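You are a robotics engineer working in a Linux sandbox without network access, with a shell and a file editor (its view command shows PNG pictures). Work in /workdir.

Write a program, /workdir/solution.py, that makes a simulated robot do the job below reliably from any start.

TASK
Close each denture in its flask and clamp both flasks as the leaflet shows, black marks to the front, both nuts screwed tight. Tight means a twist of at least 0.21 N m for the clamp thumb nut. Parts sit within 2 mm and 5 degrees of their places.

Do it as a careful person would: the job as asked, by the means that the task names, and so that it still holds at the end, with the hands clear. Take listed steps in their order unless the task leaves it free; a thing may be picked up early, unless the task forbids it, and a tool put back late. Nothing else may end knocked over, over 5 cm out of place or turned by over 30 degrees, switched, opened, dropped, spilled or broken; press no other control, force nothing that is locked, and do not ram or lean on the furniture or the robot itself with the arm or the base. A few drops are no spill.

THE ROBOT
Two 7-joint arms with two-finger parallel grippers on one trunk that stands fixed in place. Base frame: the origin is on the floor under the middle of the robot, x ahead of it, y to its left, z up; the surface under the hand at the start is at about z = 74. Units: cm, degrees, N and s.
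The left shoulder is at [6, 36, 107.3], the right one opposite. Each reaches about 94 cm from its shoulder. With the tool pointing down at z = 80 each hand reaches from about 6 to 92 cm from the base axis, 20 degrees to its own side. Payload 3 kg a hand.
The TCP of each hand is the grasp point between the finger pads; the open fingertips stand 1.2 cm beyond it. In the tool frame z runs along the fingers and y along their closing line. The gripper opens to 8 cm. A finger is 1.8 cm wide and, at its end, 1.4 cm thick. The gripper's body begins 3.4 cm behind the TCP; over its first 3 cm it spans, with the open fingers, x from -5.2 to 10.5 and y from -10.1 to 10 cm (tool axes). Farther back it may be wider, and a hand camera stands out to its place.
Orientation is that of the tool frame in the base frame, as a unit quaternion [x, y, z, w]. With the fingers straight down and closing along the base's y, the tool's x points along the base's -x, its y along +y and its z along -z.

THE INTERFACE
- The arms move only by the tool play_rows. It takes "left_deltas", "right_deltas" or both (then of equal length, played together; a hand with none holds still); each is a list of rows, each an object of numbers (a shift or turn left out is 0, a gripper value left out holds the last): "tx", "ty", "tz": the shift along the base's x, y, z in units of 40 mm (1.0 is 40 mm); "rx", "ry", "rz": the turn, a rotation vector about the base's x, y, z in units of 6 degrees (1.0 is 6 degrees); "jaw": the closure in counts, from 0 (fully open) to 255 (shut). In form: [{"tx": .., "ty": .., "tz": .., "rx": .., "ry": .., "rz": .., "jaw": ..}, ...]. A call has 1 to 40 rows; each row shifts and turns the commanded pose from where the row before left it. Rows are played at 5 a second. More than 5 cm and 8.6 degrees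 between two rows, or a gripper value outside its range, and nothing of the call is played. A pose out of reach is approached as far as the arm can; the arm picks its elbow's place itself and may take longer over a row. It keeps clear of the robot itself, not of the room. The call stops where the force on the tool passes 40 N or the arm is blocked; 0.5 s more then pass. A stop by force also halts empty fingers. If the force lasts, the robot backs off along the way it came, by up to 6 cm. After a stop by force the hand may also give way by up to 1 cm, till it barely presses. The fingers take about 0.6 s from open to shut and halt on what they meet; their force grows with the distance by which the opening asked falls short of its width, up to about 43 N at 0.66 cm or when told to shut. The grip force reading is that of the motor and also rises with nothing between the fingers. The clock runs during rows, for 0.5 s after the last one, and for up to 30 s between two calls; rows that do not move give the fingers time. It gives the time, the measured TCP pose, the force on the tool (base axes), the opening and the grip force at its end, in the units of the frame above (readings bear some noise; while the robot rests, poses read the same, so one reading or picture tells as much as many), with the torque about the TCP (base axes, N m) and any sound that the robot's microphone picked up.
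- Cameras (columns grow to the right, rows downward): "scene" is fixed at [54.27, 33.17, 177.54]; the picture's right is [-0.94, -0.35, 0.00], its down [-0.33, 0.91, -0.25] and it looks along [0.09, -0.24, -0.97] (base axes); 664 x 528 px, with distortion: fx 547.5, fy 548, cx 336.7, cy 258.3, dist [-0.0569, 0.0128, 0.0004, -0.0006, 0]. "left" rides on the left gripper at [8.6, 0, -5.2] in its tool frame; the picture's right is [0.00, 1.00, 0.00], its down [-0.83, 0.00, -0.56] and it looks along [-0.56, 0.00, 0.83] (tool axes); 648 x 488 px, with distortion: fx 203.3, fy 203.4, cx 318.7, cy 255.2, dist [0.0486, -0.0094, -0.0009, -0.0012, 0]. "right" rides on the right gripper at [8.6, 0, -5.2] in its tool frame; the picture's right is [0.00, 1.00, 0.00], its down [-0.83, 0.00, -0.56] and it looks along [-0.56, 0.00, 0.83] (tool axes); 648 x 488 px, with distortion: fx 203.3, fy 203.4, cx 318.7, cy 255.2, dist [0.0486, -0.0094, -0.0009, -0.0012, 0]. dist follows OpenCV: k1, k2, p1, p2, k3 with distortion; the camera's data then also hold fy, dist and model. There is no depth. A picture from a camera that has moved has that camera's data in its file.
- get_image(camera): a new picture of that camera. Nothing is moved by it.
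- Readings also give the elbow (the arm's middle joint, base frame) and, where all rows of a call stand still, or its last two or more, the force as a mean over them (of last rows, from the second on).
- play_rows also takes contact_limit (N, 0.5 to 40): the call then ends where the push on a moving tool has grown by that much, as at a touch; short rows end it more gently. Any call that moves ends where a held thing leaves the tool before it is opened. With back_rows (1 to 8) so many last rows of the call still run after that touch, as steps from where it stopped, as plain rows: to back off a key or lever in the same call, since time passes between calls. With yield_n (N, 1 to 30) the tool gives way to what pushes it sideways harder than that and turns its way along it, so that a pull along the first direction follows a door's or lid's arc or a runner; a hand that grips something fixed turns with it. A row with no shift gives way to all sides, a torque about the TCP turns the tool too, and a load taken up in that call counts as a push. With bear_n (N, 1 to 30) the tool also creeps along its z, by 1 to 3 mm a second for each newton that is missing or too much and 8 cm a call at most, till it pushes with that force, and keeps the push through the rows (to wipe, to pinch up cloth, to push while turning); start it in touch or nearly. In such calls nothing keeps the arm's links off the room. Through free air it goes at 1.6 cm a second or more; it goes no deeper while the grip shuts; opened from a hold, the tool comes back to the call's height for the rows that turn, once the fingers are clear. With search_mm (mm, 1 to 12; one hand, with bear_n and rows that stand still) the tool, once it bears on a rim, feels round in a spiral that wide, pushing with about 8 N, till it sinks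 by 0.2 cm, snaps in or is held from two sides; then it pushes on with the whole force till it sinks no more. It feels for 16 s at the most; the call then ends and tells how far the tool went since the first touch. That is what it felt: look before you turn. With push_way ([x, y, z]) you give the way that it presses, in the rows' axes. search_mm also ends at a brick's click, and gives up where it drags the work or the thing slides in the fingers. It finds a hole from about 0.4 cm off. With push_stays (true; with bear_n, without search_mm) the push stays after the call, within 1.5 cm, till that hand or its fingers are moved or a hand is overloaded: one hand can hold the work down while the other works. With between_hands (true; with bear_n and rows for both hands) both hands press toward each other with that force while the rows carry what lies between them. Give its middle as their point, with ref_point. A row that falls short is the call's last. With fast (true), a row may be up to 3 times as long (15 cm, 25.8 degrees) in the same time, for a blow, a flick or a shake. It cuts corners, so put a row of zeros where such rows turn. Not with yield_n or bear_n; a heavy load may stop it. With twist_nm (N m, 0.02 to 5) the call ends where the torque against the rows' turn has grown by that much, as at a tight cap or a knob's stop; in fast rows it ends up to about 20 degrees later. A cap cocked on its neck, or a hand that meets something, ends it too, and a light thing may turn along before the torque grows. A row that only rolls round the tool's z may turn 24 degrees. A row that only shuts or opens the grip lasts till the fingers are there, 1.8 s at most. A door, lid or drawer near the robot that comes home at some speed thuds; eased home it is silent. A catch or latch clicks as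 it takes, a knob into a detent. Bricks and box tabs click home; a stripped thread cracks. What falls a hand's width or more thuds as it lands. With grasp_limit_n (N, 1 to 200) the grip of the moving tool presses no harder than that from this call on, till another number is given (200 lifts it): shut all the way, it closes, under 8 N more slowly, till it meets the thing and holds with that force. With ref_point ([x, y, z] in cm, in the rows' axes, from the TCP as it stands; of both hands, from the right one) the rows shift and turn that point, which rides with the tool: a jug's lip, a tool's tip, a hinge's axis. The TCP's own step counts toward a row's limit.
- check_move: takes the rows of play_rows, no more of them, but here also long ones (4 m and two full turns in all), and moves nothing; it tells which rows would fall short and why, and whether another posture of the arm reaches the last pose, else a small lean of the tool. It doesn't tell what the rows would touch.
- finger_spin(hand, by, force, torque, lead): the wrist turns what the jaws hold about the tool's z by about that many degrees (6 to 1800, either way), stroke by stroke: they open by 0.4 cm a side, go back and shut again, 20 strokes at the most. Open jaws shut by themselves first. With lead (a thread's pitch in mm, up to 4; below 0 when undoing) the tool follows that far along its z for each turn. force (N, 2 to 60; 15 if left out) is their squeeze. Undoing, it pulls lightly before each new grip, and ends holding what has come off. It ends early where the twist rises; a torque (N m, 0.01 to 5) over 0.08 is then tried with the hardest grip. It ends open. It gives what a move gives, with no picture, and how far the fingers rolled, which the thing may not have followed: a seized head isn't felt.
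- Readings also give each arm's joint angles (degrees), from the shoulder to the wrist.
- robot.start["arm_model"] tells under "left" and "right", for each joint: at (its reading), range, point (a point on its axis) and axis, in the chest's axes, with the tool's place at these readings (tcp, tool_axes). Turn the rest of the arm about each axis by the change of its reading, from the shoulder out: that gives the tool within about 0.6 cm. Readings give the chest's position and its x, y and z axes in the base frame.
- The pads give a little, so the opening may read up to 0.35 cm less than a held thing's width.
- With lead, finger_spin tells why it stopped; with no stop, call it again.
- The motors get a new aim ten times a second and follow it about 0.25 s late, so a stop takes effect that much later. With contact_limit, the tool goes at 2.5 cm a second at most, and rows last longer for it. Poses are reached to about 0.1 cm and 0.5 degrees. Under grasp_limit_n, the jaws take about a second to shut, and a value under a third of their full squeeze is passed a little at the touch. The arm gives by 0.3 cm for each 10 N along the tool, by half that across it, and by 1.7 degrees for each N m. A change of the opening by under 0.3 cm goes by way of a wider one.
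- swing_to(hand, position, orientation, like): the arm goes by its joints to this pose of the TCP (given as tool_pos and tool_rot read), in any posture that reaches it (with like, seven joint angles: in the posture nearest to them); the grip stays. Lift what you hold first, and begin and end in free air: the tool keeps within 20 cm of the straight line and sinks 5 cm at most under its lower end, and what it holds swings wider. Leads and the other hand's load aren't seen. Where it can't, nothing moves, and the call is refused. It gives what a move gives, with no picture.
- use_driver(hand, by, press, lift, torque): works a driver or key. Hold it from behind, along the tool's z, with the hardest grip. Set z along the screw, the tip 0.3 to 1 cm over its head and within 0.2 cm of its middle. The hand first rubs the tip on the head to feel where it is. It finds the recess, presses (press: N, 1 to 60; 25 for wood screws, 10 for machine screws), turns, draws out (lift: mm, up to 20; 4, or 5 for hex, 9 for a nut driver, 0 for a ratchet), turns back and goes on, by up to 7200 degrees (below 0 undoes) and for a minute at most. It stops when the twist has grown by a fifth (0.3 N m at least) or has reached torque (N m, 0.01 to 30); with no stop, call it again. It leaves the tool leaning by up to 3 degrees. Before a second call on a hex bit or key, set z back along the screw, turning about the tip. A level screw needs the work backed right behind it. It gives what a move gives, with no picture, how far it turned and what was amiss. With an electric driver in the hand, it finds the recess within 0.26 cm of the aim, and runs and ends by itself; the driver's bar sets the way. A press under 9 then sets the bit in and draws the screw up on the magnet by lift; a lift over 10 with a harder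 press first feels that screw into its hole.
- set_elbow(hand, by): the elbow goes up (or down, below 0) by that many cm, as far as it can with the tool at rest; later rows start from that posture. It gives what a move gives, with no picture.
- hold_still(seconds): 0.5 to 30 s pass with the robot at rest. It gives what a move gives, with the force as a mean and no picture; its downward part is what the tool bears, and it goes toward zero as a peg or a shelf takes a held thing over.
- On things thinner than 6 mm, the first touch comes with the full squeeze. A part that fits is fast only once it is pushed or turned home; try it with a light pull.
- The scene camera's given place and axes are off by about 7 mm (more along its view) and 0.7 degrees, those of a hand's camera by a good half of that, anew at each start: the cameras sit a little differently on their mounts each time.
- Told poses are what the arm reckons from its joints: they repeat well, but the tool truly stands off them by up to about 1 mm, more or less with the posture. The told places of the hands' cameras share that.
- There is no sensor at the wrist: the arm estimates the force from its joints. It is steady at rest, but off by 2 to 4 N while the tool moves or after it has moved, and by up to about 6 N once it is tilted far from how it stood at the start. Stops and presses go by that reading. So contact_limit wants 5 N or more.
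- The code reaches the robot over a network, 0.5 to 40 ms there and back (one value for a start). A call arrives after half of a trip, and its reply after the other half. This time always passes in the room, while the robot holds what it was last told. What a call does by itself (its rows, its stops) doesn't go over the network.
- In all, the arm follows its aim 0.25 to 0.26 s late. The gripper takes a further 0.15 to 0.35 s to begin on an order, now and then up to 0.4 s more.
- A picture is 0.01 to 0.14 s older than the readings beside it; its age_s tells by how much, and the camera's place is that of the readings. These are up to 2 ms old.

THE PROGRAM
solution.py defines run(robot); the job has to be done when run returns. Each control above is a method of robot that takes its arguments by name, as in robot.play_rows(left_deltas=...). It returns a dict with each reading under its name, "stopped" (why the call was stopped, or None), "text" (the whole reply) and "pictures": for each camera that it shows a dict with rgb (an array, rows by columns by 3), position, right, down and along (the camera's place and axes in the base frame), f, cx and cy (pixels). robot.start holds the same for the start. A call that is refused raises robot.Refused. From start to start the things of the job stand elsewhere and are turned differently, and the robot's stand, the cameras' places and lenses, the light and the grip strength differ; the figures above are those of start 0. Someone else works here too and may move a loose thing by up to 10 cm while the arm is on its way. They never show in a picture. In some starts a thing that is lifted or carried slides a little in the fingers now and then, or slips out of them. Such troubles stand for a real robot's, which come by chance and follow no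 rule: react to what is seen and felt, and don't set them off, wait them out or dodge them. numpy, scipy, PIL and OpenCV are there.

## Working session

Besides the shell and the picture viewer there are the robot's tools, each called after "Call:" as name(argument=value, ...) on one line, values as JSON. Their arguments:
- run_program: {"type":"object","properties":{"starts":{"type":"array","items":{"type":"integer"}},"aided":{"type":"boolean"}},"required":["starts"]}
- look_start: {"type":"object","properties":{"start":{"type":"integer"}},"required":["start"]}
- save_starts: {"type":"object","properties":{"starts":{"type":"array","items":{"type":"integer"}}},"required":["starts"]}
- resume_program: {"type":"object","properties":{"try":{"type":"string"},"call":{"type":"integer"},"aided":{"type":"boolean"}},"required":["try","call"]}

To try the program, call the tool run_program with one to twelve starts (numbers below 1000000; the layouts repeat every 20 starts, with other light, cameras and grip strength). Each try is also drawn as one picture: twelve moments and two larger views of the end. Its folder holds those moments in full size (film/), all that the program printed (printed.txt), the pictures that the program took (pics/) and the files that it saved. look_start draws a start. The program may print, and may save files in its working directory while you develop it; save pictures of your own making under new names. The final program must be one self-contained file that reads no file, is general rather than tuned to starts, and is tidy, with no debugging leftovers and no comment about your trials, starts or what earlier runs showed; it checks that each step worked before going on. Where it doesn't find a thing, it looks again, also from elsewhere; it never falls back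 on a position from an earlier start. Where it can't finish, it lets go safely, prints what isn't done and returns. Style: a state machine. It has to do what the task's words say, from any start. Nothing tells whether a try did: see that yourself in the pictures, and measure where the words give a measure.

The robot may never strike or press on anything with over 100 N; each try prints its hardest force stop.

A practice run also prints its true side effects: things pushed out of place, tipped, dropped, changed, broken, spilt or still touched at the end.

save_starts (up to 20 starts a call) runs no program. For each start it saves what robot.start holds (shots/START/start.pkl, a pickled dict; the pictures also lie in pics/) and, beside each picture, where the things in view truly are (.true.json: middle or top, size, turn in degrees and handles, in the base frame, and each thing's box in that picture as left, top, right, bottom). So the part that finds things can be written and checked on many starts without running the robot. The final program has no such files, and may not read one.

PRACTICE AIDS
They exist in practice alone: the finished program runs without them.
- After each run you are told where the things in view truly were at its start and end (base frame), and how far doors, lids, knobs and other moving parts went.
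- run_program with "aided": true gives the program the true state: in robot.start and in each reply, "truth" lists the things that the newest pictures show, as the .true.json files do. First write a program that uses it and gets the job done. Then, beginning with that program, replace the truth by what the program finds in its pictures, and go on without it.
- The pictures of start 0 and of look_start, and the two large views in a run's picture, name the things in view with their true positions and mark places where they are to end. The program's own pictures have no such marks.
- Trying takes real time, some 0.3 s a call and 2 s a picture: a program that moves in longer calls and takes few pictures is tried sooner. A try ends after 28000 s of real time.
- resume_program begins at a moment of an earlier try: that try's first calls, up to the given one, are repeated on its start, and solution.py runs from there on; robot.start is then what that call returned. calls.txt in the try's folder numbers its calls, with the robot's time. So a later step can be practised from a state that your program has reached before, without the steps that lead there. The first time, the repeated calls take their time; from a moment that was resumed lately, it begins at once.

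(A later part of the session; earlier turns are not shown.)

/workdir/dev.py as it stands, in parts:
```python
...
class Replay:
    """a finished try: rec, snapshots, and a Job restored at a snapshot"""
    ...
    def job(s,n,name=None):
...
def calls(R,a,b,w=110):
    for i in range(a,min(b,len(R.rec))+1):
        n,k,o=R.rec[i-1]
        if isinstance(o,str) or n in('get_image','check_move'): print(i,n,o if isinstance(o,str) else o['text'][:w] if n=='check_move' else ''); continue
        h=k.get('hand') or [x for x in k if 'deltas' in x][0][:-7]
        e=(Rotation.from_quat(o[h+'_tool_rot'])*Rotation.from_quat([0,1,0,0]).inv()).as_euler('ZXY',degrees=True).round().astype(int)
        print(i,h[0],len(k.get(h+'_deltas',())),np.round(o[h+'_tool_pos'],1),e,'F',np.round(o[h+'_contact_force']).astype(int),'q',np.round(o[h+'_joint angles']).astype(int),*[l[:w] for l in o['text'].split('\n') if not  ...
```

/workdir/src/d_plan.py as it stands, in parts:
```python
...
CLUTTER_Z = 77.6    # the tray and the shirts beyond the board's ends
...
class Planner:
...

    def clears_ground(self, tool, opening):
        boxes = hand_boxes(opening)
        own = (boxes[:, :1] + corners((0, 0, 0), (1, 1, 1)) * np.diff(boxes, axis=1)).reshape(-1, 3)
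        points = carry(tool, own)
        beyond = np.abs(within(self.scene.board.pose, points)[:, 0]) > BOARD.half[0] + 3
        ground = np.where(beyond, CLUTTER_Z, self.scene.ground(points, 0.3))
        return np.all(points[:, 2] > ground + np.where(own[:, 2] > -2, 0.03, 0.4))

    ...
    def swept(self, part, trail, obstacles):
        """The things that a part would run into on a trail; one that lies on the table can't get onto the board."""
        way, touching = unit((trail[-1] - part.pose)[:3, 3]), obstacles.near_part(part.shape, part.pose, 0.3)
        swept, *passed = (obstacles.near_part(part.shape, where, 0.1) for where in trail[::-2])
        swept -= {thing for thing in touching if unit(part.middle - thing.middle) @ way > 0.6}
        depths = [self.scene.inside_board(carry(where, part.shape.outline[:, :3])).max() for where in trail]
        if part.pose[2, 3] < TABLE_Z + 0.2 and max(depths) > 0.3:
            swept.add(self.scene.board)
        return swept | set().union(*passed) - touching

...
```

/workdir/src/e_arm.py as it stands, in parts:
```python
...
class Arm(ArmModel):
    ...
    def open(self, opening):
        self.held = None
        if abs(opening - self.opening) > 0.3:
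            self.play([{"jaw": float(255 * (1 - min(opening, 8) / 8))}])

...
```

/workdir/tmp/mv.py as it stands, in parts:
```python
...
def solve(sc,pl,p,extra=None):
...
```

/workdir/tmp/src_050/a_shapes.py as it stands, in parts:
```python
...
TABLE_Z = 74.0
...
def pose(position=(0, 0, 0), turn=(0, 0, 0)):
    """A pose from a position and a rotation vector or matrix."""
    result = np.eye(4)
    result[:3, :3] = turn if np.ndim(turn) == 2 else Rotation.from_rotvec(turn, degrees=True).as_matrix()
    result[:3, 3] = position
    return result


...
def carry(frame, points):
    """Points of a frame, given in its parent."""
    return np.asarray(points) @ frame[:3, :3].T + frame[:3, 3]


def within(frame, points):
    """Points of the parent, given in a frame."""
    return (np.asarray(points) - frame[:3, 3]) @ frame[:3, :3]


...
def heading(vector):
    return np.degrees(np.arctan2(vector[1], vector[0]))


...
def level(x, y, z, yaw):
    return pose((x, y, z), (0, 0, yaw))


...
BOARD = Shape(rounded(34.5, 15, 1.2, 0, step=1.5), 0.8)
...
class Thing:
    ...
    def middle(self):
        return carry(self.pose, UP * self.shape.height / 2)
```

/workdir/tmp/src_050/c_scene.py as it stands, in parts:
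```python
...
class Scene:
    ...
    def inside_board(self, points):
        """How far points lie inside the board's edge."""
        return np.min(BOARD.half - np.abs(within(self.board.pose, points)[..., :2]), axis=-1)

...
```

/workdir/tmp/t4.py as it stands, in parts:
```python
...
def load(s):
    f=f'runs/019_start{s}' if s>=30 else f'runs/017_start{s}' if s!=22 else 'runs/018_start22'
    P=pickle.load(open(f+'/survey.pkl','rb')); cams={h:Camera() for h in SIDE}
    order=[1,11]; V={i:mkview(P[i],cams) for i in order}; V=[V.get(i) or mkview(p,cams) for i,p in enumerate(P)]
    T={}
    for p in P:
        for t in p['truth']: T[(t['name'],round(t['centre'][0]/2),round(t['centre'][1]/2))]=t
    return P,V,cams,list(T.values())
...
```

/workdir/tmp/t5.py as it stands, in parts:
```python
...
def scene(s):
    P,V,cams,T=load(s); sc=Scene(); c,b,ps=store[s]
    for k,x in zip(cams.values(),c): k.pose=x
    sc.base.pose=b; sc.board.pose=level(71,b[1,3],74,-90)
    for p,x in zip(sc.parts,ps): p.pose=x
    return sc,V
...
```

```bash
cd /workdir; ./lg 055_start88 200 | head -150
```

```text
 0 survey cpu1
 47 CHOOSE yellow spring [76.8 13.9 75.9] c0 left yrp[-60. 0. -0.] [-0. 0. 1.9] o3.3 [] f0.0 
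 60 hold [-0.05 0.01 1.94] pitch 1.0 w1.63 s0.54 ERR [-0.06 0.08 -0.03] yaw 0.0 tilt 0.7/0
 60 park cpu87
 63 lower touch=True above=0.99 
 69 CHOOSE clamp base [ 74.1 -10.5 75.6] c33 right PULL[-0.5 19.4] yrp[ 91. -0. -11.] [ 9.6 -2.7 2. ] o4.0 [] f7.8 -> slide_base
 69 slide_base cpu121
 82 CHOOSE black nut [ 82.8 -25. 75.6] c1 right yrp[57. -0. 0.] [0. 0. 1.4] o4.7 [] f0.0 
 94 hold [-0.05 0.04 1.32] pitch 0.9 w3.12 s0.87 ERR [0.02 0.21 0.02] yaw 0.0 tilt 1.0/0
 94 park cpu130
 97 lower touch=True above=0.98 
 102 CHOOSE black nut [83.1 -7.6 75.6] c4 right yrp[ 29. 0. -18.] [-0. -0. 1.6] o4.7 [] f0.0 
 113 hold [0.37 0. 1.46] pitch 21.5 w3.1 s0.54 ERR [0.22 0.29 0.04] yaw 0.0 tilt 3.2/0
 113 park cpu140
 116 lower touch=True above=1.08 
 121 CHOOSE brass cover [93.1 -1.9 74.5] c196 right PULL[ -2.1 -20.1] yrp[165. 0. 44.] [ 8. -3.8 2.5] o8.0 [] f18.4 
 126 pull cpu151
 139 CHOOSE brass cover [ 90.4 -20.6 74.5] c70 right PULL[-2.1 -8. ] yrp[-105. 0. 41.] [6.7 3.8 2.6] o8.0 [] f0.0 
 143 pull cpu155
 151 CHOOSE brass cover [ 89. -27.2 74.5] c104 right PULL[ 0. -3.3] yrp[ 0. 0. -23.] [-1.8 0.6 2.6] o0.0 [] f0.0 
 155 pull cpu181
 169 CHOOSE brass cover [ 89. -27.3 74.5] c104 right PULL[ 0. -3.3] yrp[ 0. -0. -17.] [-1.8 -0. 2.5] o0.0 [] f0.8 
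 172 pull cpu209
 184 CHOOSE brass cover [ 89. -29.9 74.5] c104 right PULL[0. 3.3] yrp[ 0. -0. -23.] [-5.8 0.7 2.6] o0.0 [] f0.9 
 187 pull cpu236
 195 CHOOSE brass cover [ 89.1 -29.5 74.5] c104 right PULL[0. 3.3] yrp[ 0. -0. -23.] [1.8 0.7 2.6] o0.0 [] f0.7 
 198 pull cpu264
 206 CHOOSE brass cover [ 89.1 -28.7 74.5] c105 right PULL[ 0. -3.3] yrp[ -0. 0. -23.] [-5.8 -0.7 2.6] o0.0 [] f0.7 
 209 pull cpu287
 221 CHOOSE brass cover [ 89.2 -29.2 74.5] c184 right PULL[0. 3.3] yrp[ -0. 0. -23.] [ 5.8 -0.7 2.6] o0.0 [] f2.9 
 224 pull cpu307
 235 CHOOSE brass cover [ 89.2 -26.5 74.5] c136 right PULL[ 1.8 -3.5] yrp[135. 0. 30.] [-5. 3.3 2.5] o4.0 [] f0.6 
 239 pull cpu313
 251 CHOOSE brass cover [ 90.5 -29.4 74.5] c68 right PULL[-2.1 -8. ] yrp[165. 0. 30.] [ 5.7 -0.6 2.6] o0.0 [] f0.0 
 255 pull cpu316
 264 CHOOSE clamp base [73.7 7.7 75.6] c24 left PULL[ -0. -10.6] yrp[-90. 0. -11.] [-9.6 -2.7 2. ] o4.0 [] f7.8 -> slide_base
 264 slide_base cpu318
 274 MOVED grey laundry basket [[81.5, -55.0, 76.5], [81.6, -55.7, 76.5]] -> [81.6, -57.0, 76.5]
 275 CHOOSE brass bottom [60. 14.1 75.8] c11 left yrp[2. 0. 0.] [-0.4 -0. 1.7] o7.4 [] direct f6.5 
 291 hold [-0.55 0.03 1.88] pitch 0.7 w5.8 s0.81 ERR [-0.07 0.08 -0.12] yaw 0.3 tilt 0.5/0
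 295 hold [-0.57 0.09 1.91] pitch 0.7 w5.8 s0.85 ERR [ 0.1 -0.02 -0.21] yaw 0.0 tilt 7.2/7
 301 lower touch=True above=0.46 
 308 CHECK True brass bottom [ 0.03 -0.01 -0.12 0.1 -0.09 -0.16] ERR [ 0.02 -0. -0.15] yaw -0.0 tilt 0.1/0
 309 CHOOSE pink denture [73.4 25.9 75.6] c11 left yrp[-89. 0. -0.] [-0.1 -0. 1.7] o5.5 [] direct f0.0 
 320 hold [-0.17 0.11 1.93] pitch 0.4 w3.85 s0.76 ERR [ 0.08 -0.04 -0.22] yaw -0.4 tilt 0.2/0
 324 hold [-0.18 0.1 1.96] pitch 0.5 w3.85 s0.85 ERR [ 0.11 0.04 -0.25] yaw 0.2 tilt 6.9/7
 330 lower touch=True above=0.66 
 337 CHECK True pink denture [-0.11 -0.04 -0.1 -0.02 0.02 -0.18] ERR [ 0.11 0.13 -0.03] yaw -0.0 tilt 0.0/0
 338 CHOOSE brass ring [63.4 26.9 75.9] c11 left yrp[-90. -0. -0.] [-0.4 0. 1.8] o7.4 [] direct f1.3 
 338 find_front cpu320
 344 CHOOSE brass ring [63.4 26.9 75.9] c11 left yrp[-90. -0. -0.] [-0.4 0. 1.8] o7.4 [] direct f3.8 
 354 hold [-0.45 0.1 1.81] pitch 0.2 w5.79 s0.89 ERR [ 0.02 -0.01 -0.1 ] yaw 0.5 tilt 0.4/0
 358 hold [-0.47 0.07 1.8 ] pitch 0.2 w5.79 s0.92 ERR [-0.02 -0.02 -0.09] yaw 0.2 tilt 6.7/7
 368 lower touch=True above=0.57 
 375 CHECK True brass ring [ 0. -0.06 -0.1 -0.05 -0.01 -0.4 ] ERR [ 0.09 0.04 -0.13] yaw -0.2 tilt 0.1/0
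 377 CHOOSE brass cover [ 90. -36.1 74.5] c48 right yrp[112. -4. 38.] [1.6 0.7 2. ] o8.0 [] f0.0 
 390 SETBACK the brass cover isn't in the fingers as it should be
 390 recover cpu322
 393 survey cpu322
 439 CHECK True brass ring [-0.01 -0.02 -0.07 0.03 0. -0.32] ERR [-0.04 0.07 -0.1 ] yaw -0.4 tilt 0.0/0
 440 CHOOSE brass cover [ 89.5 -36.4 74.5] c46 right yrp[110. -4. 30.] [-1.6 -0.7 1.9] o8.0 [] f4.5 
 454 SETBACK the brass cover isn't in the fingers as it should be
 454 recover cpu329
 457 survey cpu329
 461 MOVED brass cover [[90.4, -29.5, 74.8], [90.0, -36.4, 74.8]] -> [89.1, -36.8, 74.8]
 461 MOVED red denture [[73.5, -29.0, 75.6]] -> [72.8, -29.1, 75.6]
 461 MOVED silver ring [[57.0, -33.1, 76.2]] -> [56.2, -33.0, 76.2]
 502 CHECK True brass ring [ 0. 0.01 -0.08 0.05 -0.01 -0.26] ERR [-0.05 0.06 -0.11] yaw 0.3 tilt 0.1/0
 503 CHOOSE brass cover [ 89.1 -36.6 74.5] c45 right yrp[108. -4. 30.] [-1.6 -0.7 1.9] o8.0 [] f4.9 
 514 MOVED silver bottom [[57.5, -18.0, 76.1]] -> [56.7, -17.8, 76.1]
 514 MOVED silver cover [[64.5, -25.0, 75.6]] -> [63.7, -24.9, 75.6]
 514 MOVED clamp thumb nut [[83.2, -7.7, 77.6], [62.8, 5.3, 75.6]] -> [71.9, -20.5, 75.6]
 514 MOVED grey laundry basket [[81.6, -55.7, 76.5], [81.6, -57.0, 76.5]] -> [81.5, -57.7, 76.5]
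 514 hold [-0.22 -0.05 2.98] pitch 40.3 w5.78 s0.86 ERR [-0.01 0.25 -0.08] yaw 0.2 tilt 11.0/14
 514 park cpu337
 517 lower touch=True above=0.94 
 522 CHOOSE brass cover [ 83.9 -31.3 75.3] c12 right yrp[120. -0. 0.] [ 0.4 -0. 1.3] o7.4 [] direct f4.9 
 536 hold [-0.7 -0.03 1.32] pitch 0.4 w5.79 s0.70 ERR [-0.02 0.25 -0.02] yaw 0.4 tilt 0.6/0
 540 hold [-0.71 -0.01 1.38] pitch 0.4 w5.79 s0.96 ERR [ 0.03 0.17 -0.1 ] yaw -0.3 tilt 7.1/7
 544 lower touch=True above=0.54 
 551 CHECK True brass cover [-0.03 -0. -0.04 -0.01 0.01 -0.03] ERR [ 0.02 0.18 -0.07] yaw 0.3 tilt 0.0/0
 552 CHOOSE silver bottom [ 56.9 -17.8 75.8] c10 right yrp[61. 0. 0.] [0.4 0. 1.7] o7.4 [] direct f7.3 
 565 hold [-0.55 -0.02 1.85] pitch 0.7 w5.79 s0.77 ERR [ 0.01 0.24 -0.16] yaw -0.0 tilt 0.5/0
 569 hold [-0.55 -0. 1.87] pitch 0.8 w5.79 s0.72 ERR [-0.01 0.25 -0.13] yaw 0.4 tilt 7.1/7
 576 lower touch=True above=0.54 
 583 CHECK True silver bottom [-0. -0.03 -0.06 0.02 0.02 0.07] ERR [ 0.02 0.18 -0.09] yaw 0.3 tilt 0.0/0
 584 CHOOSE red denture [ 72.9 -28.9 75.6] c4 right yrp[88. -0. -0.] [ 0.1 -0. 1.7] o5.5 [] direct f0.0 
 595 hold [-0.21 -0.07 1.88] pitch 0.9 w3.87 s0.88 ERR [ 0.03 0.23 -0.22] yaw 0.8 tilt 1.3/0
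 599 hold [-0.28 -0.04 1.9 ] pitch 0.0 w3.87 s0.89 ERR [-0.01 0.25 -0.18] yaw -0.0 tilt 1.0/1
 606 lower touch=True above=0.40 
 613 CHECK True red denture [ 0.26 -0.16 -0. 0.01 -0.01 0.84] ERR [-0.01 0.03 0.07] yaw 1.1 tilt 0.0/0
 614 CHOOSE silver ring [ 56.3 -32.8 75.9] c23 right yrp[17. 0. 11.] [0.4 0. 2. ] o7.4 [] f8.4 
 631 hold [-0.93 0.05 1.73] pitch 12.4 w5.78 s0.90 ERR [ 0.03 0.13 -0.05] yaw 0.4 tilt 0.5/0
 631 park cpu341
 634 lower touch=True above=0.97 
 639 CHOOSE silver ring [ 74.2 -31.3 75.9] c4 right yrp[29. -0. 0.] [ 0.4 -0. 1.8] o7.4 [] direct f8.4 
 649 hold [-0.45 0.03 1.81] pitch 0.1 w5.78 s0.97 ERR [ 0.07 0.16 -0.08] yaw 0.5 tilt 0.2/0
 653 hold [-0.45 -0.01 1.85] pitch 0.1 w5.78 s0.87 ERR [-0.08 0.14 -0.04] yaw -0.4 tilt 0.2/0
 660 lower touch=True above=0.56 
 667 CHECK True silver ring [ 0.08 -0.08 -0.04 -0.01 -0.01 0.59] ERR [-0.02 0.21 -0.07] yaw -0.2 tilt 0.0/0
 668 CHOOSE silver cover [ 63.9 -24.8 75.3] c4 right yrp[29. -0. 0.] [ 0.4 -0. 1.3] o7.4 [] direct f8.3 
 683 hold [-0.39 0.03 1.35] pitch 0.1 w5.78 s0.95 ERR [ 0.05 0.12 -0.11] yaw 0.2 tilt 0.2/0
 687 hold [-0.44 -0.01 1.36] pitch 0.2 w5.78 s0.86 ERR [-0.07 0.2 -0.11] yaw -0.1 tilt 0.3/0
 692 lower touch=True above=0.57 
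 699 CHECK True silver cover [ 0.06 -0. -0.05 0.01 0.08 0.99] ERR [ 0.04 0.22 -0.08] yaw 0.3 tilt 0.1/0
 701 CHOOSE blue press bar [57.4 -1.9 75.3] c4 left yrp[-63. -0. -0.] [ 0.4 -0. 1.3] o6.4 [] direct f0.0 
 712 hold [-0.33 0.09 1.42] pitch 0.2 w4.77 s0.86 ERR [ 0.03 0.01 -0.08] yaw 0.6 tilt 0.2/0
 715 hold [-0.32 0.1 1.62] pitch 0.5 w4.75 s0.90 ERR [ 0.06 -0.01 -0.11] yaw 0.1 tilt 0.6/1
 715 base s0.51 ERR [-0.01 0.01 0.05] yaw -0.3 tilt 0.0/0
 719 lower touch=True above=0.58 
 726 base s0.50 ERR [ 0.1 -0.02 0.05] yaw 0.2 tilt 0.0/0
 726 CHECK True blue press bar [ 0.02 0.04 -0.08 -0.05 0.24 -0.33] ERR [ 0.06 0. -0.11] yaw -0.1 tilt 0.2/0
 727 CHOOSE yellow spring [77. 19.1 75.9] c3 left yrp[-59. -0. 0.] [0. 0. 1.9] o3.3 [] direct f0.0 
 740 hold [0.11 0.11 1.96] pitch 1.0 w1.63 s0.68 ERR [-0.07 0.19 -0.06] yaw -0.0 tilt 0.9/0
 743 hold [0.11 0.12 1.96] pitch 1.8 w1.63 s0.68 ERR [-0.04 0.24 -0.07] yaw -0.0 tilt 0.7/1
 747 lower touch=True above=0.64 
 751 CHECK True yellow spring [-0.05 -0.07 0.1 -0.02 -3.86 0.04] ERR [-0.03 0.24 0.07] yaw -0.0 tilt 3.9/0
 752 CHOOSE yellow spring [82.1 25.9 75.9] c7 left yrp[-52. 0. -0.] [-0. -0. 1.9] o3.3 [] direct f0.0 
 769 hold [ 0.02 -0.02 1.85] pitch 0.3 w1.63 s0.52 ERR [-0.1 0.03 -0.04] yaw 0.0 tilt 0.2/1
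 773 hold [0.01 0.11 1.85] pitch 0.8 w1.63 s0.73 ERR [ 0.13 -0.11 -0.06] yaw 0.0 tilt 0.6/1
 773 base s0.26 ERR [ 0.09 -0.12 0.05] yaw 0.2 tilt 0.0/0
 776 hold [-0.01 0.12 1.85] pitch 0.7 w1.63 s0.76 ERR [ 0.11 -0.04 0.03] yaw 0.0 tilt 0.3/2
 776 base s0.27 ERR [ 0.08 -0.11 0.05] yaw 0.3 tilt 0.0/0
 780 lower touch=True above=0.65 
 784 base s0.55 ERR [ 0. -0.07 0.05] yaw 0.1 tilt 0.0/0
 784 CHECK True yellow spring [ 0.14 0.05 -0.02 -3.48 -1.99 -0.04] ERR [ 0.13 -0.07 -0.05] yaw -0.0 tilt 4.0/0
 786 CHOOSE black nut [ 72.1 -20.4 75.6] c3 right yrp[63. 0. 0.] [ 0. -0. 1.4] o4.7 [] direct f0.0 
 798 hold [-0.08 0. 1.38] pitch 0.8 w3.08 s0.90 ERR [ 0.05 0.21 -0.05] yaw 0.0 tilt 1.0/0
 801 hold [-0.09 0.03 1.39] pitch 1.1 w3.08 s0.92 ERR [-0.02 0.22 -0.07] yaw 0.0 tilt 0.2/1
 811 lower touch=True above=0.59 
 812 finger_spin ['fingers rolled: 360.0', 'strokes: 4']
 815 CHECK True black nut [-0.15 0.06 -0.34 0.61 0.62 0.04] ERR [ 0.03 0.31 -0.21] yaw 0.0 tilt 0.9/0
 817 CHOOSE black nut [62.4 5.4 75.6] c3 left yrp[-55. -0. 0.] [0. 0. 1.4] o4.7 [] direct f0.0 
 828 hold [-0.03 0.05 1.41] pitch 0.9 w3.13 s0.88 ERR [-0.09 0.17 -0.03] yaw 0.0 tilt 0.8/1
 831 hold [-0.11 0.05 1.42] pitch 1.1 w3.13 s0.89 ERR [-0.03 0.05 -0.06] yaw 0.0 tilt 0.5/1
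 840 lower touch=True above=0.55 
 841 finger_spin ['fingers rolled: 360.0', 'strokes: 4']
 844 CHECK True black nut [ 0.1 0.1 -0.37 0.1 -1.07 0.4 ] ERR [ 0.1 -0.1 -0.24] yaw 0.0 tilt 1.1/0
 844 CHOOSE black nut [73.2 4.8 91.5] c3 left yrp[-55. 0. -0.] [ -0.8 -10.9 -14.5] o4.7 [] direct f0.0 -> tighten
 850 finger_spin ['fingers rolled: 600.0', 'strokes: 5']
 860 finger_spin ['fingers rolled: 600.0', 'strokes: 5']
 869 finger_spin ['fingers rolled: 600.0', 'strokes: 5']
 881 finger_spin ['fingers rolled: 600.0', 'strokes: 5']
 895 finger_spin ['fingers rolled: 600.0', 'strokes: 5']
 903 finger_spin ['fingers rolled: 600.0', 'strokes: 5']
 914 finger_spin ['fingers rolled: 100.0', 'strokes: 3', 'stopped: the twist at the wrist rose to the torque asked for']
 928 finger_spin ['fingers rolled: 51.0', 'strokes: 2', 'stopped: the twist at the wrist rose to the torque asked for']
 936 finger_spin ['fingers rolled: 2.0', 'strokes: 2', 'stopped: the twist at the wrist rose to the torque asked for']
 937 finish cpu353
 938 end cpu353
```

View /workdir/runs/055_start88/film.png

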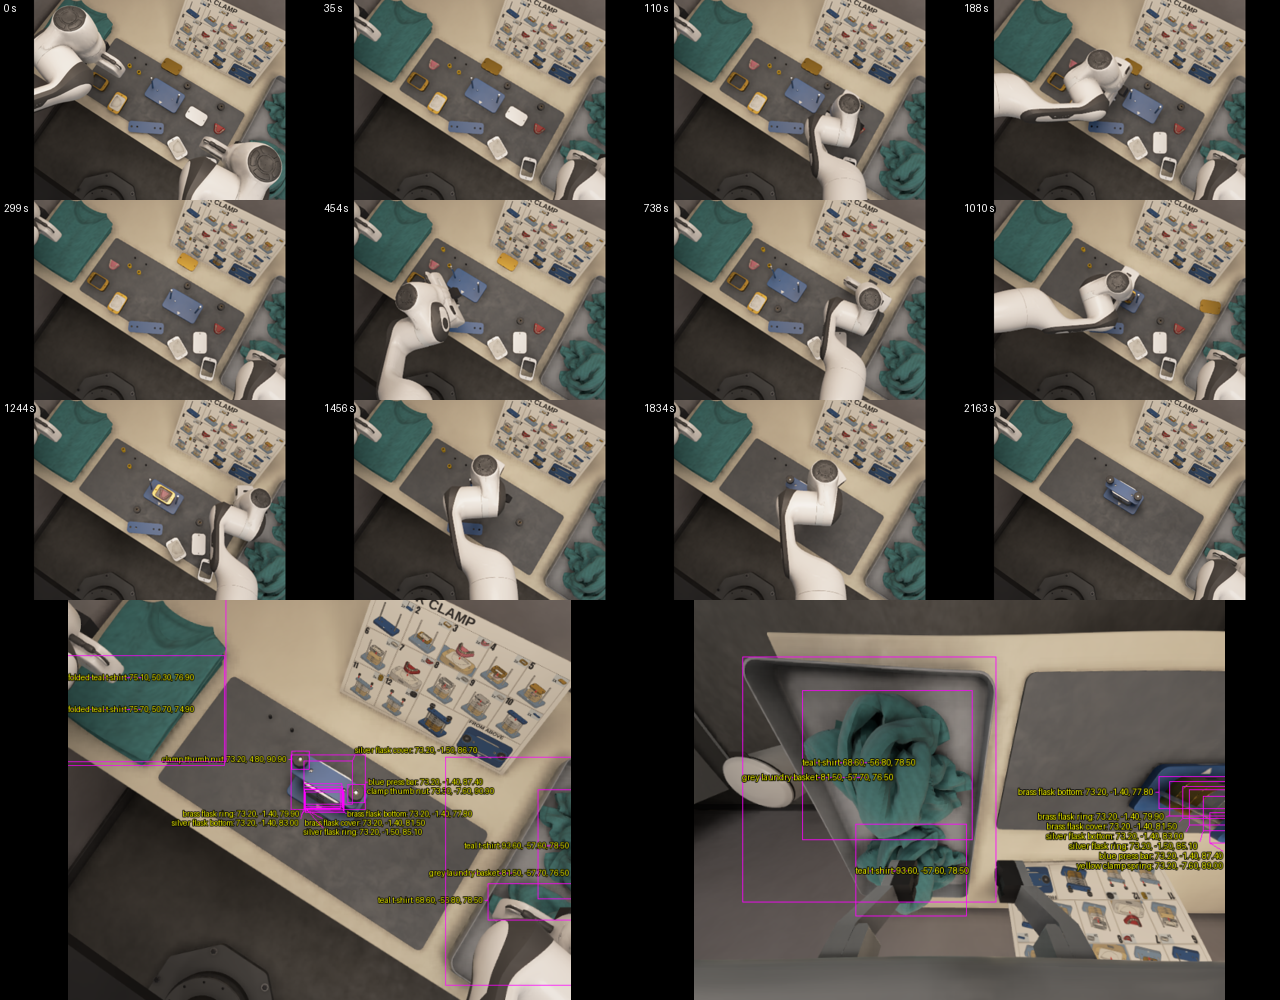

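```bash
cd /workdir && cat tmp/mv.py; cat dev.py | head -80; sed -n 268,316p src/d_plan.py; grep -n "^BOARD\|^TABLE_Z\|^COVER\|BOARD_Z =" src/a_shapes.py
```

```text
from tmp.t7 import *
def cases_moved(seed):
    rng=np.random.default_rng(seed); out=[]
    for s in range(20,40):
        sc,pl=mk(s); S=pl.stranded(sc.loose())
        for k,p in enumerate(sc.parts):
            ob=pl.obstacles(p)
            for rep in range(2):
              for t in range(30):
                g=level(*(p.pose[:3,3]+rng.uniform(3,9)*direction(rng.uniform(0,360))),heading(p.pose[:3,0])+rng.uniform(-40,40))
                w=sc.rests(p.shape,g)[-1][0]
                if ob.near_part(p.shape,w,.4) or min(np.linalg.norm(w[:3,3]+UP*.8-(6,y,107.3)) for y in(36,-36))>94: continue
                out.append((s,k,p in S,w)); break
    return out
def setup(s,k,early,w):
    sc,pl=mk(s); p=sc.parts[k]; p.pose=w
    if not early:
        for q in sc.parts[:k]: q.pose=sc.seats(q)[0]; q.placed=True
    return sc,pl,p
def solve(sc,pl,p,extra=None):
    out=[]
    for it in range(16):
        S=pl.stranded([p]); pl.blocked=[]; pl.lane=[sc.base.pose,sc.home] if sc.aside.any() else []
        g=pl.first_fetch(p) if S else pl.first_move(p,set(sc.loose()),False)
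        if not g and extra: g=extra(pl,p); out.append('X')
        if not g: return False,out
        q=g.part
        if q is sc.base:
            d=(g.end-g.tool)[:3,3]; d=d-unit(d)*1.4; h=sc.home; sc.move_base(shifted(sc.base.pose,d)); sc.aside=(sc.base.pose-h)[:3,3]; sc.aside=sc.aside*(np.linalg.norm(sc.aside)>1.5); out.append(f'SLIDE{d[1]:+.0f}'); continue
        if g.end is not None: out.append((f"DRAG{g.trail[-1][1,3]:.0f}:" if g.bears else "PULL")+f"{g.cost:.0f}"+'*'*(q is not p)); q.pose=g.trail[-1]; continue
        if q is p: return True,out
        a=g.arm; a.held=q; a.tool=g.tool; a.hold=squared(inverse(g.tool)@q.pose,q.shape); q.pose=pl.parking(a,[p]); out.append(q.name.split()[-1])
    return False,out
if __name__=='__main__':
    import os
    if sys.argv[1]=='make': C=cases_moved(0); pickle.dump(C,open('tmp/mv.pkl','wb')); print(len(C)); sys.exit()
    C=pickle.load(open('tmp/mv.pkl','rb'))
    for i in eval(sys.argv[1]):
        if C[i][3][0,3]<70: continue
        sc,pl,p=setup(*C[i]); t0=time.time(); m=p.middle[:2]; y=heading(p.pose[:3,0]); ok,out=solve(sc,pl,p,getattr(Planner,'last_resort',None))
        if out or not ok: print(i,'ok' if ok else 'FAIL',C[i][:3],p.name,m.round(1),round(y),'by',sc.board.pose[1,3],' '.join(out),f't{time.time()-t0:.0f}',flush=True)
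"""offline helpers"""
import glob, pickle, time, sys
for f in sorted(glob.glob('/workdir/src/[a-y]_*.py')): exec(compile(open(f).read(),f,'exec'))
np.set_printoptions(precision=2,suppress=True,linewidth=200)
def mkview(p,cams,h=None):
    h=h or p['hand']; r=p['read']
    return View(p,cams[h],pose(r[h+'_tool_pos'],Rotation.from_quat(r[h+'_tool_rot']).as_matrix()),r[h+'_width'])
def draw(items,out='tmp/a.png',cols=4,S=280,scene=()):
    ims=[]
    for t,v in items:
        m=Match(t,v,scene,2.5)
        if not m.usable: continue
        uv=v.project(carry(t.pose,m.points)); c=(uv.min(0)+uv.max(0))/2; h=(uv.max(0)-uv.min(0)).max()/2+10; k=S/2/h
        A=np.array([[-k,0,S/2+k*c[0]],[0,-k,S/2+k*c[1]]]); im=cv2.warpAffine(v.picture['rgb'][:,:,::-1].copy(),A,(S,S),flags=cv2.INTER_CUBIC)
        for p,w,e in zip(uv,m.weights,m.misses): cv2.circle(im,tuple(np.round(A@[*p,1]).astype(int)),1,(0,255,0) if w>.5 and abs(e)<1 else (255,0,255),-1)
        ims.append(im)
    while len(ims)%cols: ims.append(ims[0]*0)
    cv2.imwrite(out,np.vstack([np.hstack(ims[i:i+cols]) for i in range(0,len(ims),cols)]))
def rd(d): return {str(k):round(float(v),2) for k,v in sorted(d.items())}

class Replay:
    """a finished try: rec, snapshots, and a Job restored at a snapshot"""
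    def __init__(s,d):
        s.d=glob.glob('/workdir/runs/'+d)[0]; s.rec,s.snaps=pickle.load(open(s.d+'/rec.pkl','rb'))
        s.start=pickle.load(open('/workdir/shots/0/start.pkl','rb')); s.Refused=KeyError
    def picture(s,n):
        name,k,o=s.rec[n-1]; c=k['camera']; p=dict(o['pictures'][c]); p['rgb']=cv2.imread(sorted(glob.glob(f'{s.d}/pics/*_{c}.png'),key=lambda f:int(f.split('/')[-1].split('_')[0]))[-1-sum(r[0]=='get_image' and r[1]['camera']==c for r in s.rec[n:])])[:,:,::-1].copy(); p['truth']=o.get('truth'); return p
    def job(s,n,name=None):
        k,name,st=[x for x in s.snaps if x[0]==n and (name is None or x[1].startswith(name))][0]
        j=Job(s); sc=j.scene; th=lambda i:None if i is None else sc.base if i<0 else sc.parts[i]
        for t,v in zip((sc.board,sc.base,*sc.parts),st['things']): t.pose,t.placed,t.front=v
        for a,(cp,g,h,hold,r) in zip(j.arms,st['arms']): a.camera.pose,a.camera.grey,a.held,a.hold,a.reading=cp,g,th(h),hold,r
        if st['plan']: i,a,t,o,e,d=st['plan']; j.plan=Plan(0,th(i),j.arms[a],t,o,e,direct=d)
        for i in st.get('toppled',()): sc.parts[i].shape=TOPPLED[st['toppled'][i]] if isinstance(st['toppled'],dict) else [t for t in TOPPLED if t.upright is sc.parts[i].shape][0]
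        j.seat=st['seat']; sc.aside=st.get('aside',sc.aside)
        if name.startswith('look'):
            j.arm=a=[a for a in j.arms if a.hand==name[5:]][0]; j.view=View(s.picture(n),a.camera,a.tool,a.opening)
        return j
    def looks(s):
        out=[]; state=None
        for n,name,st in s.snaps:
            if name.startswith('look'): out.append((n,state))
            else: state=name
        return out
    def show(s,a,b):
        for i in range(a,min(b,len(s.rec))+1):
            n,k,o=s.rec[i-1]
            if n in('get_image','check_move') or isinstance(o,str): print(i,n); continue
            h=k.get('hand') or [x for x in k if 'deltas' in x][0][:-7]
            e=(Rotation.from_quat(o[h+'_tool_rot'])*Rotation.from_quat([0,1,0,0]).inv()).as_euler('ZXY',degrees=True).round(1)
            print(i,h[0],len(k.get(h+'_deltas',[])),o['time_s'],o[h+'_tool_pos'],e,o[h+'_contact_force'],o[h+'_moment'],o[h+'_width'],'STOP'*bool(o['stopped']))

def after(R,n):
    """the Job state at the first snapshot after look n"""
    i=[i for i,x in enumerate(R.snaps) if x[0]==n and x[1].startswith('look')][0]
    k,name,_=R.snaps[i+1]; return R.job(k,name)
def frames(items,out='tmp/a.png',cols=3,box=(150,100,490,400),k=1.5,gain=1):
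    """items: (view,[things],label) -> fixed crops, upright"""
    ims=[]
    for v,ts,label in items:
        x0,y0,x1,y1=box; A=np.array([[-k,0,k*x1],[0,-k,k*y1]],float); im=cv2.warpAffine(np.clip(v.picture['rgb'][:,:,::-1]*float(gain),0,255).astype(np.uint8),A,(int(k*(x1-x0)),int(k*(y1-y0))),flags=cv2.INTER_CUBIC)
        for t in ts:
            m=Match(t,v,(),2.5)
            if m.usable:
                for p,w,e in zip(v.project(carry(t.pose,m.points)),m.weights,m.misses): cv2.circle(im,tuple(np.round(A@[*p,1]).astype(int)),1,(0,255,0) if w>.5 and abs(e)<1 else (255,0,255),-1)
        cv2.putText(im,str(label),(4,16),0,.55,(0,255,255),1); ims.append(im)
    while len(ims)%cols: ims.append(ims[0]*0)
    cv2.imwrite(out,np.vstack([np.hstack(ims[i:i+cols]) for i in range(0,len(ims),cols)]))
def calls(R,a,b,w=110):
    for i in range(a,min(b,len(R.rec))+1):
        n,k,o=R.rec[i-1]
        if isinstance(o,str) or n in('get_image','check_move'): print(i,n,o if isinstance(o,str) else o['text'][:w] if n=='check_move' else ''); continue
        h=k.get('hand') or [x for x in k if 'deltas' in x][0][:-7]
        e=(Rotation.from_quat(o[h+'_tool_rot'])*Rotation.from_quat([0,1,0,0]).inv()).as_euler('ZXY',degrees=True).round().astype(int)
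        print(i,h[0],len(k.get(h+'_deltas',())),np.round(o[h+'_tool_pos'],1),e,'F',np.round(o[h+'_contact_force']).astype(int),'q',np.round(o[h+'_joint angles']).astype(int),*[l[:w] for l in o['text'].split('\n') if not l.startswith(('time_s','left','right','chest','stops so'))])

    def entry(self, part, seat, tool):
        """For a tool pose at a seat, the poses on the way in: in front of the clamp, then over the seat."""
        height = within(self.scene.base.pose, seat[:3, 3])[2]
        over = shifted(tool, UP * (POST_TOP + 0.7 - height if part.shape in ON_POSTS else 1.9))
        return shifted(over, -(2 * part.shape.half[1] + 1.5) * self.scene.base.pose[:3, 1]), over

    def placing(self, arm, part, hold, obstacles, spare=0.0):
        """The best way to bring a part, held in some way, to a seat: (cost, seat, pose at which it is let go)."""
        shape = part.shape
        if shape is NUT and tilt(DOWN @ hold) > 5:
            return None
        rolls = (0, 4, STALK_ROLL) if shape.mark_z or shape is DENTURE else (0,)
        turns = (0,) if shape.symmetry else range(0, 360, 30)
        leans = [pose(shape.half[1] * np.sin(np.radians(roll)) * UP, (roll, 0, turn))
                 for roll in rolls for turn in turns]
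        seats, goals = map(np.array, zip(*[(seat, seat @ lean) for seat in self.scene.seats(part) for lean in leans]))
        tools = goals @ inverse(hold)
        costs = np.resize(rolls, len(tools)) + arm.strain(tools) + arm.stretch(tools) / 20
        stack = {thing for thing in obstacles.things if thing.shape is shape and not shape.symmetry
                 or thing.shape.mark_z and np.linalg.norm((thing.pose - self.scene.home)[:2, 3]) < 1}
        for i in sorted(np.flatnonzero(arm.reaches(tools, spare)), key=costs.__getitem__):
            front, over = self.entry(part, seats[i], tools[i])
            if not any(arm.hits(tool, 2 * shape.half[1] + 1.2, obstacles, 0.05 + spare / 2) - stack
                       for tool in (tools[i], *np.linspace(over, front, 6))):
                return costs[i], seats[i], goals[i]
        return None

    def passable(self, plan, obstacles, movable, spare=0.0):
        """Whether nothing but movable things is in the way of a plan; these become its blockers."""
        for tool in plan.tools:
            if not self.clears_ground(tool, plan.opening):
                return False
            plan.blockers = plan.blockers | plan.arm.hits(tool, plan.opening, obstacles, 0.3 + spare)
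            if not plan.blockers <= set(movable):
                return False
        return not plan.among(self.refused)

    def grasp(self, part, where, obstacles, movable=(), direct=None, spare=0.0):
        """The best grasp on a part at a pose; direct asks for (True) or prefers (False) one that can also place it."""
        oddities, grips, openings = self.grips[part.shape]
        overhang = (part.shape.height - part.shape.tip_z) * where[:3, 2] * [1, 1, 0]
        tools, options = shifted(where, overhang / 2) @ grips, []
        for arm in self.arms:
            costs = oddities + arm.strain(tools) + 20 * (direct is False) * (oddities > 2)
            usable = arm.reaches(tools, spare) & ((oddities <= 2) | (not direct))
            options += [(Plan(costs[i], part, arm, tools[i], openings[i]), oddities[i]) for i in np.flatnonzero(usable)]
        best, later = None, None if direct is None else self.obstacles_at_turn(part)
        for plan, oddity in sorted(options, key=lambda option: option[0].cost):
17:TABLE_Z = 74.0
18:BOARD_Z = TABLE_Z + 0.8
277:BOARD = Shape(rounded(34.5, 15, 1.2, 0, step=1.5), 0.8)
283:COVER = Shape(FLASK, 1.0, mark_z=0.45, tip_z=0.15)
```

```bash
cd /workdir && cat > tmp/b.py <<'E'
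from dev import *
R=Replay('055_start88')
for n,name,st in R.snaps:
    if name=='choose' and 120<n<380 or name=='choose' and n in (439,502):
        j=R.job(n,'choose'); p=j.scene.parts[3]
        tr=[r[2].get('truth') for r in R.rec[:n] if r[0]=='get_image'][-1]
        t=[(x['centre'],x['yaw'],x['tilt']) for x in tr if x['name']=='brass flask cover']
        print(n,p.middle.round(1),round(heading(p.pose[:3,0])),t,j.scene.board.pose[:2,3].round(1),[ (x['centre'],x['size']) for x in tr if 'basket' in x['name']])
calls(R,126,140)
calls(R,255,264)
E
timeout 300 ./py tmp/b.py
```

```text
138 [ 90.4 -20.6  74.5] 101 [([90.4, -20.7, 74.8], -80.0, 0)] [70.9 -1.5] [([81.5, -55.0, 76.5], [32.0, 54.0, 5.0])]
150 [ 89.  -27.2  74.5] 92 [([88.9, -27.4, 74.8], -90.0, 0)] [70.9 -1.5] []
168 [ 89.  -27.3  74.5] 90 [([88.9, -27.5, 74.8], -90.0, 0)] [70.9 -1.5] [([81.5, -55.0, 76.5], [32.0, 54.0, 5.0])]
183 [ 89.  -29.9  74.5] 90 [([89.0, -30.0, 74.8], -90.0, 0)] [70.9 -1.5] [([81.5, -55.0, 76.5], [32.0, 54.0, 5.0])]
194 [ 89.1 -29.5  74.5] 91 [([89.0, -29.7, 74.8], -89.0, 0)] [70.9 -1.5] [([81.5, -55.0, 76.5], [32.0, 54.0, 5.0])]
205 [ 89.1 -28.7  74.5] -90 [([89.1, -28.9, 74.8], -90.0, 0)] [70.9 -1.5] []
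220 [ 89.2 -29.2  74.5] -90 [([89.1, -29.4, 74.8], -90.0, 0)] [70.9 -1.5] []
234 [ 89.2 -26.5  74.5] 90 [([89.1, -26.7, 74.8], -89.0, 0)] [70.9 -1.5] [([81.5, -55.0, 76.5], [32.0, 54.0, 5.0])]
250 [ 90.5 -29.4  74.5] 92 [([90.4, -29.5, 74.8], -89.0, 0)] [70.9 -1.5] [([81.6, -55.7, 76.5], [32.0, 54.0, 5.0])]
262 [ 90.  -36.1  74.5] 112 [([90.0, -36.4, 74.8], -68.0, 0)] [70.9 -1.5] []
274 [ 90.  -36.1  74.5] 112 [([90.0, -36.4, 74.8], -68.0, 0)] [70.9 -1.5] [([81.6, -57.0, 76.5], [32.0, 54.0, 5.0])]
308 [ 90.  -36.1  74.5] 112 [([90.0, -36.4, 74.8], -68.0, 0)] [70.9 -1.5] [([81.6, -57.0, 76.5], [32.0, 54.0, 5.0])]
337 [ 90.  -36.1  74.5] 112 [([90.0, -36.4, 74.8], -68.0, 0)] [70.9 -1.5] []
343 [ 90.  -36.1  74.5] 112 [([90.0, -36.4, 74.8], -68.0, 0)] [70.9 -1.5] []
375 [ 90.  -36.1  74.5] 112 [([90.0, -36.4, 74.8], -68.0, 0)] [70.9 -1.5] []
439 [ 89.5 -36.4  74.5] -70 [([89.5, -36.7, 74.8], -70.0, 0)] [70.9 -1.5] []
502 [ 89.1 -36.6  74.5] -72 [([89.1, -36.8, 74.8], -73.0, 0)] [70.9 -1.5] []
126 get_image 
127 r 1 [89.2 -9.7 81. ] [164   0  44] F [-1  2  1] q [  21   74   -4   50  -48   29 -105]
128 r 1 [89.2 -9.7 81. ] [164   0  44] F [-1  2  2] q [  21   73   -4   50  -48   29 -105]
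129 r 1 [89.2 -9.5 81. ] [164   0  44] F [0 2 2] q [  21   74   -4   49  -47   29 -106]
130 r 1 [89.2 -9.5 81. ] [164   0  44] F [0 1 2] q [  21   74   -4   49  -47   29 -106]
131 r 1 [89.2 -9.7 81. ] [164   0  44] F [0 1 1] q [  21   73   -4   50  -48   29 -105]
132 r 1 [89.2 -9.7 81. ] [164   0  44] F [-1  1  1] q [  21   73   -4   50  -48   29 -105]
133 r 1 [89.2 -9.6 81. ] [164   0  44] F [0 0 1] q [  21   74   -4   49  -47   29 -106]
134 r 15 [89.2 -9.6 76.5] [164   0  44] F [0 1 3] q [  21   82   -4   40  -46   30 -106]
135 r 33 [ 87.5 -28.9  76.3] [164  -2  44] F [ 6 12 18] q [ 13  68 -17  70 -58   3 -94]
136 r 5 [ 87.  -29.9  80.9] [163   0  44] F [0 0 1] q [ 11  60 -14  77 -58   6 -99]
137 r 3 [ 87.1 -29.9  80.9] [163   0  44] F [0 2 2] q [ 11  60 -14  77 -58   6 -99]
138 get_image 
139 check_move every row is in reach
140 r 40 [ 85.6 -15.1  80.9] [-100    5   39] F [1 0 2] q [ 5 67  9 58 41 46 78]
255 get_image 
256 r 1 [ 91.  -23.6  81.2] [165   0  30] F [0 1 1] q [   2   71   12   53  -40   33 -131]
257 r 16 [ 91.  -23.5  76.7] [165   0  30] F [1 1 1] q [   3   78   12   46  -40   33 -132]
258 r 29 [ 89.  -31.3  76.7] [165  -1  30] F [11  9  0] q [  -4   69   10   64  -43   22 -132]
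259 r 3 [ 88.9 -30.9  77. ] [165   0  30] F [0 1 0] q [  -4   68   10   64  -43   23 -131]
260 r 5 [ 88.9 -30.9  83. ] [165   0  30] F [ 0 -1  1] q [  -5   61   12   70  -42   26 -132]
261 r 3 [ 88.9 -30.9  82.9] [165   0  30] F [-1  0  0] q [  -5   61   12   70  -42   26 -132]
262 get_image 
263 r 25 [ 66.1 -45.9 101. ] [0 0 0] F [2 0 0] q [ -8  14  -1 110   1  57 -10]
264 check_move every row is in reach
```

```bash
cd /workdir && cp -r src tmp/src_055 && cat > tmp/a.py <<'E'
from tmp.ed import ed
ed('d','''        depths = [self.scene.inside_board(carry(where, part.shape.outline[:, :3])).max() for where in trail]
        if part.pose[2, 3] < TABLE_Z + 0.2 and max(depths) > 0.3:
            swept.add(self.scene.board)
''','''        first, *outlines = (carry(where, part.shape.outline[:, :3]) for where in (part.pose, *trail))
        climbs = part.pose[2, 3] < TABLE_Z + 0.2 and self.scene.inside_board(np.vstack(outlines)).max() > 0.3
        if climbs or self.past_ends(outlines[-1]).max() > max(self.past_ends(first).max(), 2):
            swept.add(self.scene.board)
''','''        """The things that a part would run into on a trail; one that lies on the table can't get onto the board."""
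''','''        """The things that bar a part's trail; the board does if it would have to climb it or go beyond its ends."""
''','''    def clears_ground(self, tool, opening):
''','''    def past_ends(self, points):
        """How far points lie beyond the board's ends."""
        return np.abs(within(self.scene.board.pose, points)[:, 0]) - BOARD.half[0]

    def clears_ground(self, tool, opening):
''','''        beyond = np.abs(within(self.scene.board.pose, points)[:, 0]) > BOARD.half[0] + 3
        ground = np.where(beyond, CLUTTER_Z, self.scene.ground(points, 0.3))
''','''        ground = np.where(self.past_ends(points) > 3, CLUTTER_Z, self.scene.ground(points, 0.3))
''')
E
./py tmp/a.py; cat > tmp/b.py <<'E'
from tmp.mv import *
for x,y,a in eval(sys.argv[1]):
    sc,pl=mk(28); p=sc.parts[3]; p.pose=level(x,y,74,a)
    for q,w in zip(sc.parts[-2:],((72,-20.5),(62.8,5.3))): q.pose=level(*w,74.8,0)
    sc.parts[7].pose=level(64.5,-25,74.8,30)
    t0=time.time(); print(x,y,a,solve(sc,pl,p),p.middle.round(1),round(heading(p.pose[:3,0])),round(time.time()-t0),flush=True)
E
(timeout 400 ./py tmp/b.py '(90.4,-20.6,101),(90.5,-29.4,92)' & timeout 400 ./py tmp/b.py '(89,-27.2,92),(89.2,-26.5,90)'; wait); ./py - <<'P'
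import json,glob
for s in range(20):
    o={}
    for f in glob.glob(f'shots/{s}/pics/*.true.json'):
        t=json.load(open(f))
        t=t if isinstance(t,list) else t.get('things',t)
        for x in t:
            if any(k in x['name'] for k in('board','basket','tray','folded')): o[x['name']]=(x['centre'],x['size'])
    print(s,o)
P
```

```text
90.4 -20.6 101 (True, ['PULL70']) [ 91.1 -26.   74.5] 158 2
90.5 -29.4 92 (True, ['PULL74']) [ 90.1 -25.6  74.9] 60 2
89 -27.2 92 (True, ['PULL104', 'PULL56']) [ 84.5 -31.9  75.3] 33 31
89.2 -26.5 90 (True, ['DRAG-30:136', 'PULL82']) [ 90.  -29.6  74.9] 63 7
0 {'grey parts board': ([71.0, 3.5, 75.0], [69.0, 30.0, 2.0])}
1 {'folded teal t-shirt': ([75.7, 60.7, 74.9], [28.6, 37.2, 2.0])}
2 {'grey parts board': ([71.0, -1.5, 75.0], [69.0, 30.0, 2.0])}
3 {'grey parts board': ([71.0, 3.5, 75.0], [69.0, 30.0, 2.0])}
4 {'grey parts board': ([71.0, 8.5, 75.0], [69.0, 30.0, 2.0])}
5 {'grey parts board': ([71.0, 8.5, 75.0], [69.0, 30.0, 2.0])}
6 {'folded teal t-shirt': ([75.1, 55.3, 76.9], [28.6, 37.2, 2.0]), 'grey parts board': ([71.0, 3.5, 75.0], [69.0, 30.0, 2.0])}
7 {'grey parts board': ([71.0, 3.5, 75.0], [69.0, 30.0, 2.0])}
8 {'grey parts board': ([71.0, -1.5, 75.0], [69.0, 30.0, 2.0]), 'folded teal t-shirt': ([75.1, 50.3, 76.9], [28.6, 37.2, 2.0])}
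9 {'grey parts board': ([71.0, 3.5, 75.0], [69.0, 30.0, 2.0])}
10 {'grey parts board': ([71.0, -1.5, 75.0], [69.0, 30.0, 2.0]), 'grey laundry basket': ([81.5, -55.0, 76.5], [32.0, 54.0, 5.0])}
11 {'grey parts board': ([71.0, 3.5, 75.0], [69.0, 30.0, 2.0])}
12 {'folded teal t-shirt': ([75.7, 45.7, 74.9], [28.6, 37.2, 2.0])}
13 {'grey parts board': ([71.0, 8.5, 75.0], [69.0, 30.0, 2.0])}
14 {'grey parts board': ([71.0, 8.5, 75.0], [69.0, 30.0, 2.0])}
15 {'grey parts board': ([71.0, 3.5, 75.0], [69.0, 30.0, 2.0])}
16 {'grey parts board': ([71.0, 3.5, 75.0], [69.0, 30.0, 2.0])}
17 {'grey parts board': ([71.0, -1.5, 75.0], [69.0, 30.0, 2.0])}
18 {}
19 {'grey parts board': ([71.0, 3.5, 75.0], [69.0, 30.0, 2.0])}
```

```bash
cd /workdir && ls -t tmp | head -12; grep -l "FAIL" tmp/*.txt tmp/*.log 2>/dev/null; awk 'length>120' src/[a-f]_*.py
```

```text
b.py
a.py
src_055
mv1.txt
mv.pkl
c.py
prof
t7.py
mv.py
a.png
dent.py
mv0.txt
tmp/mv0.txt
```

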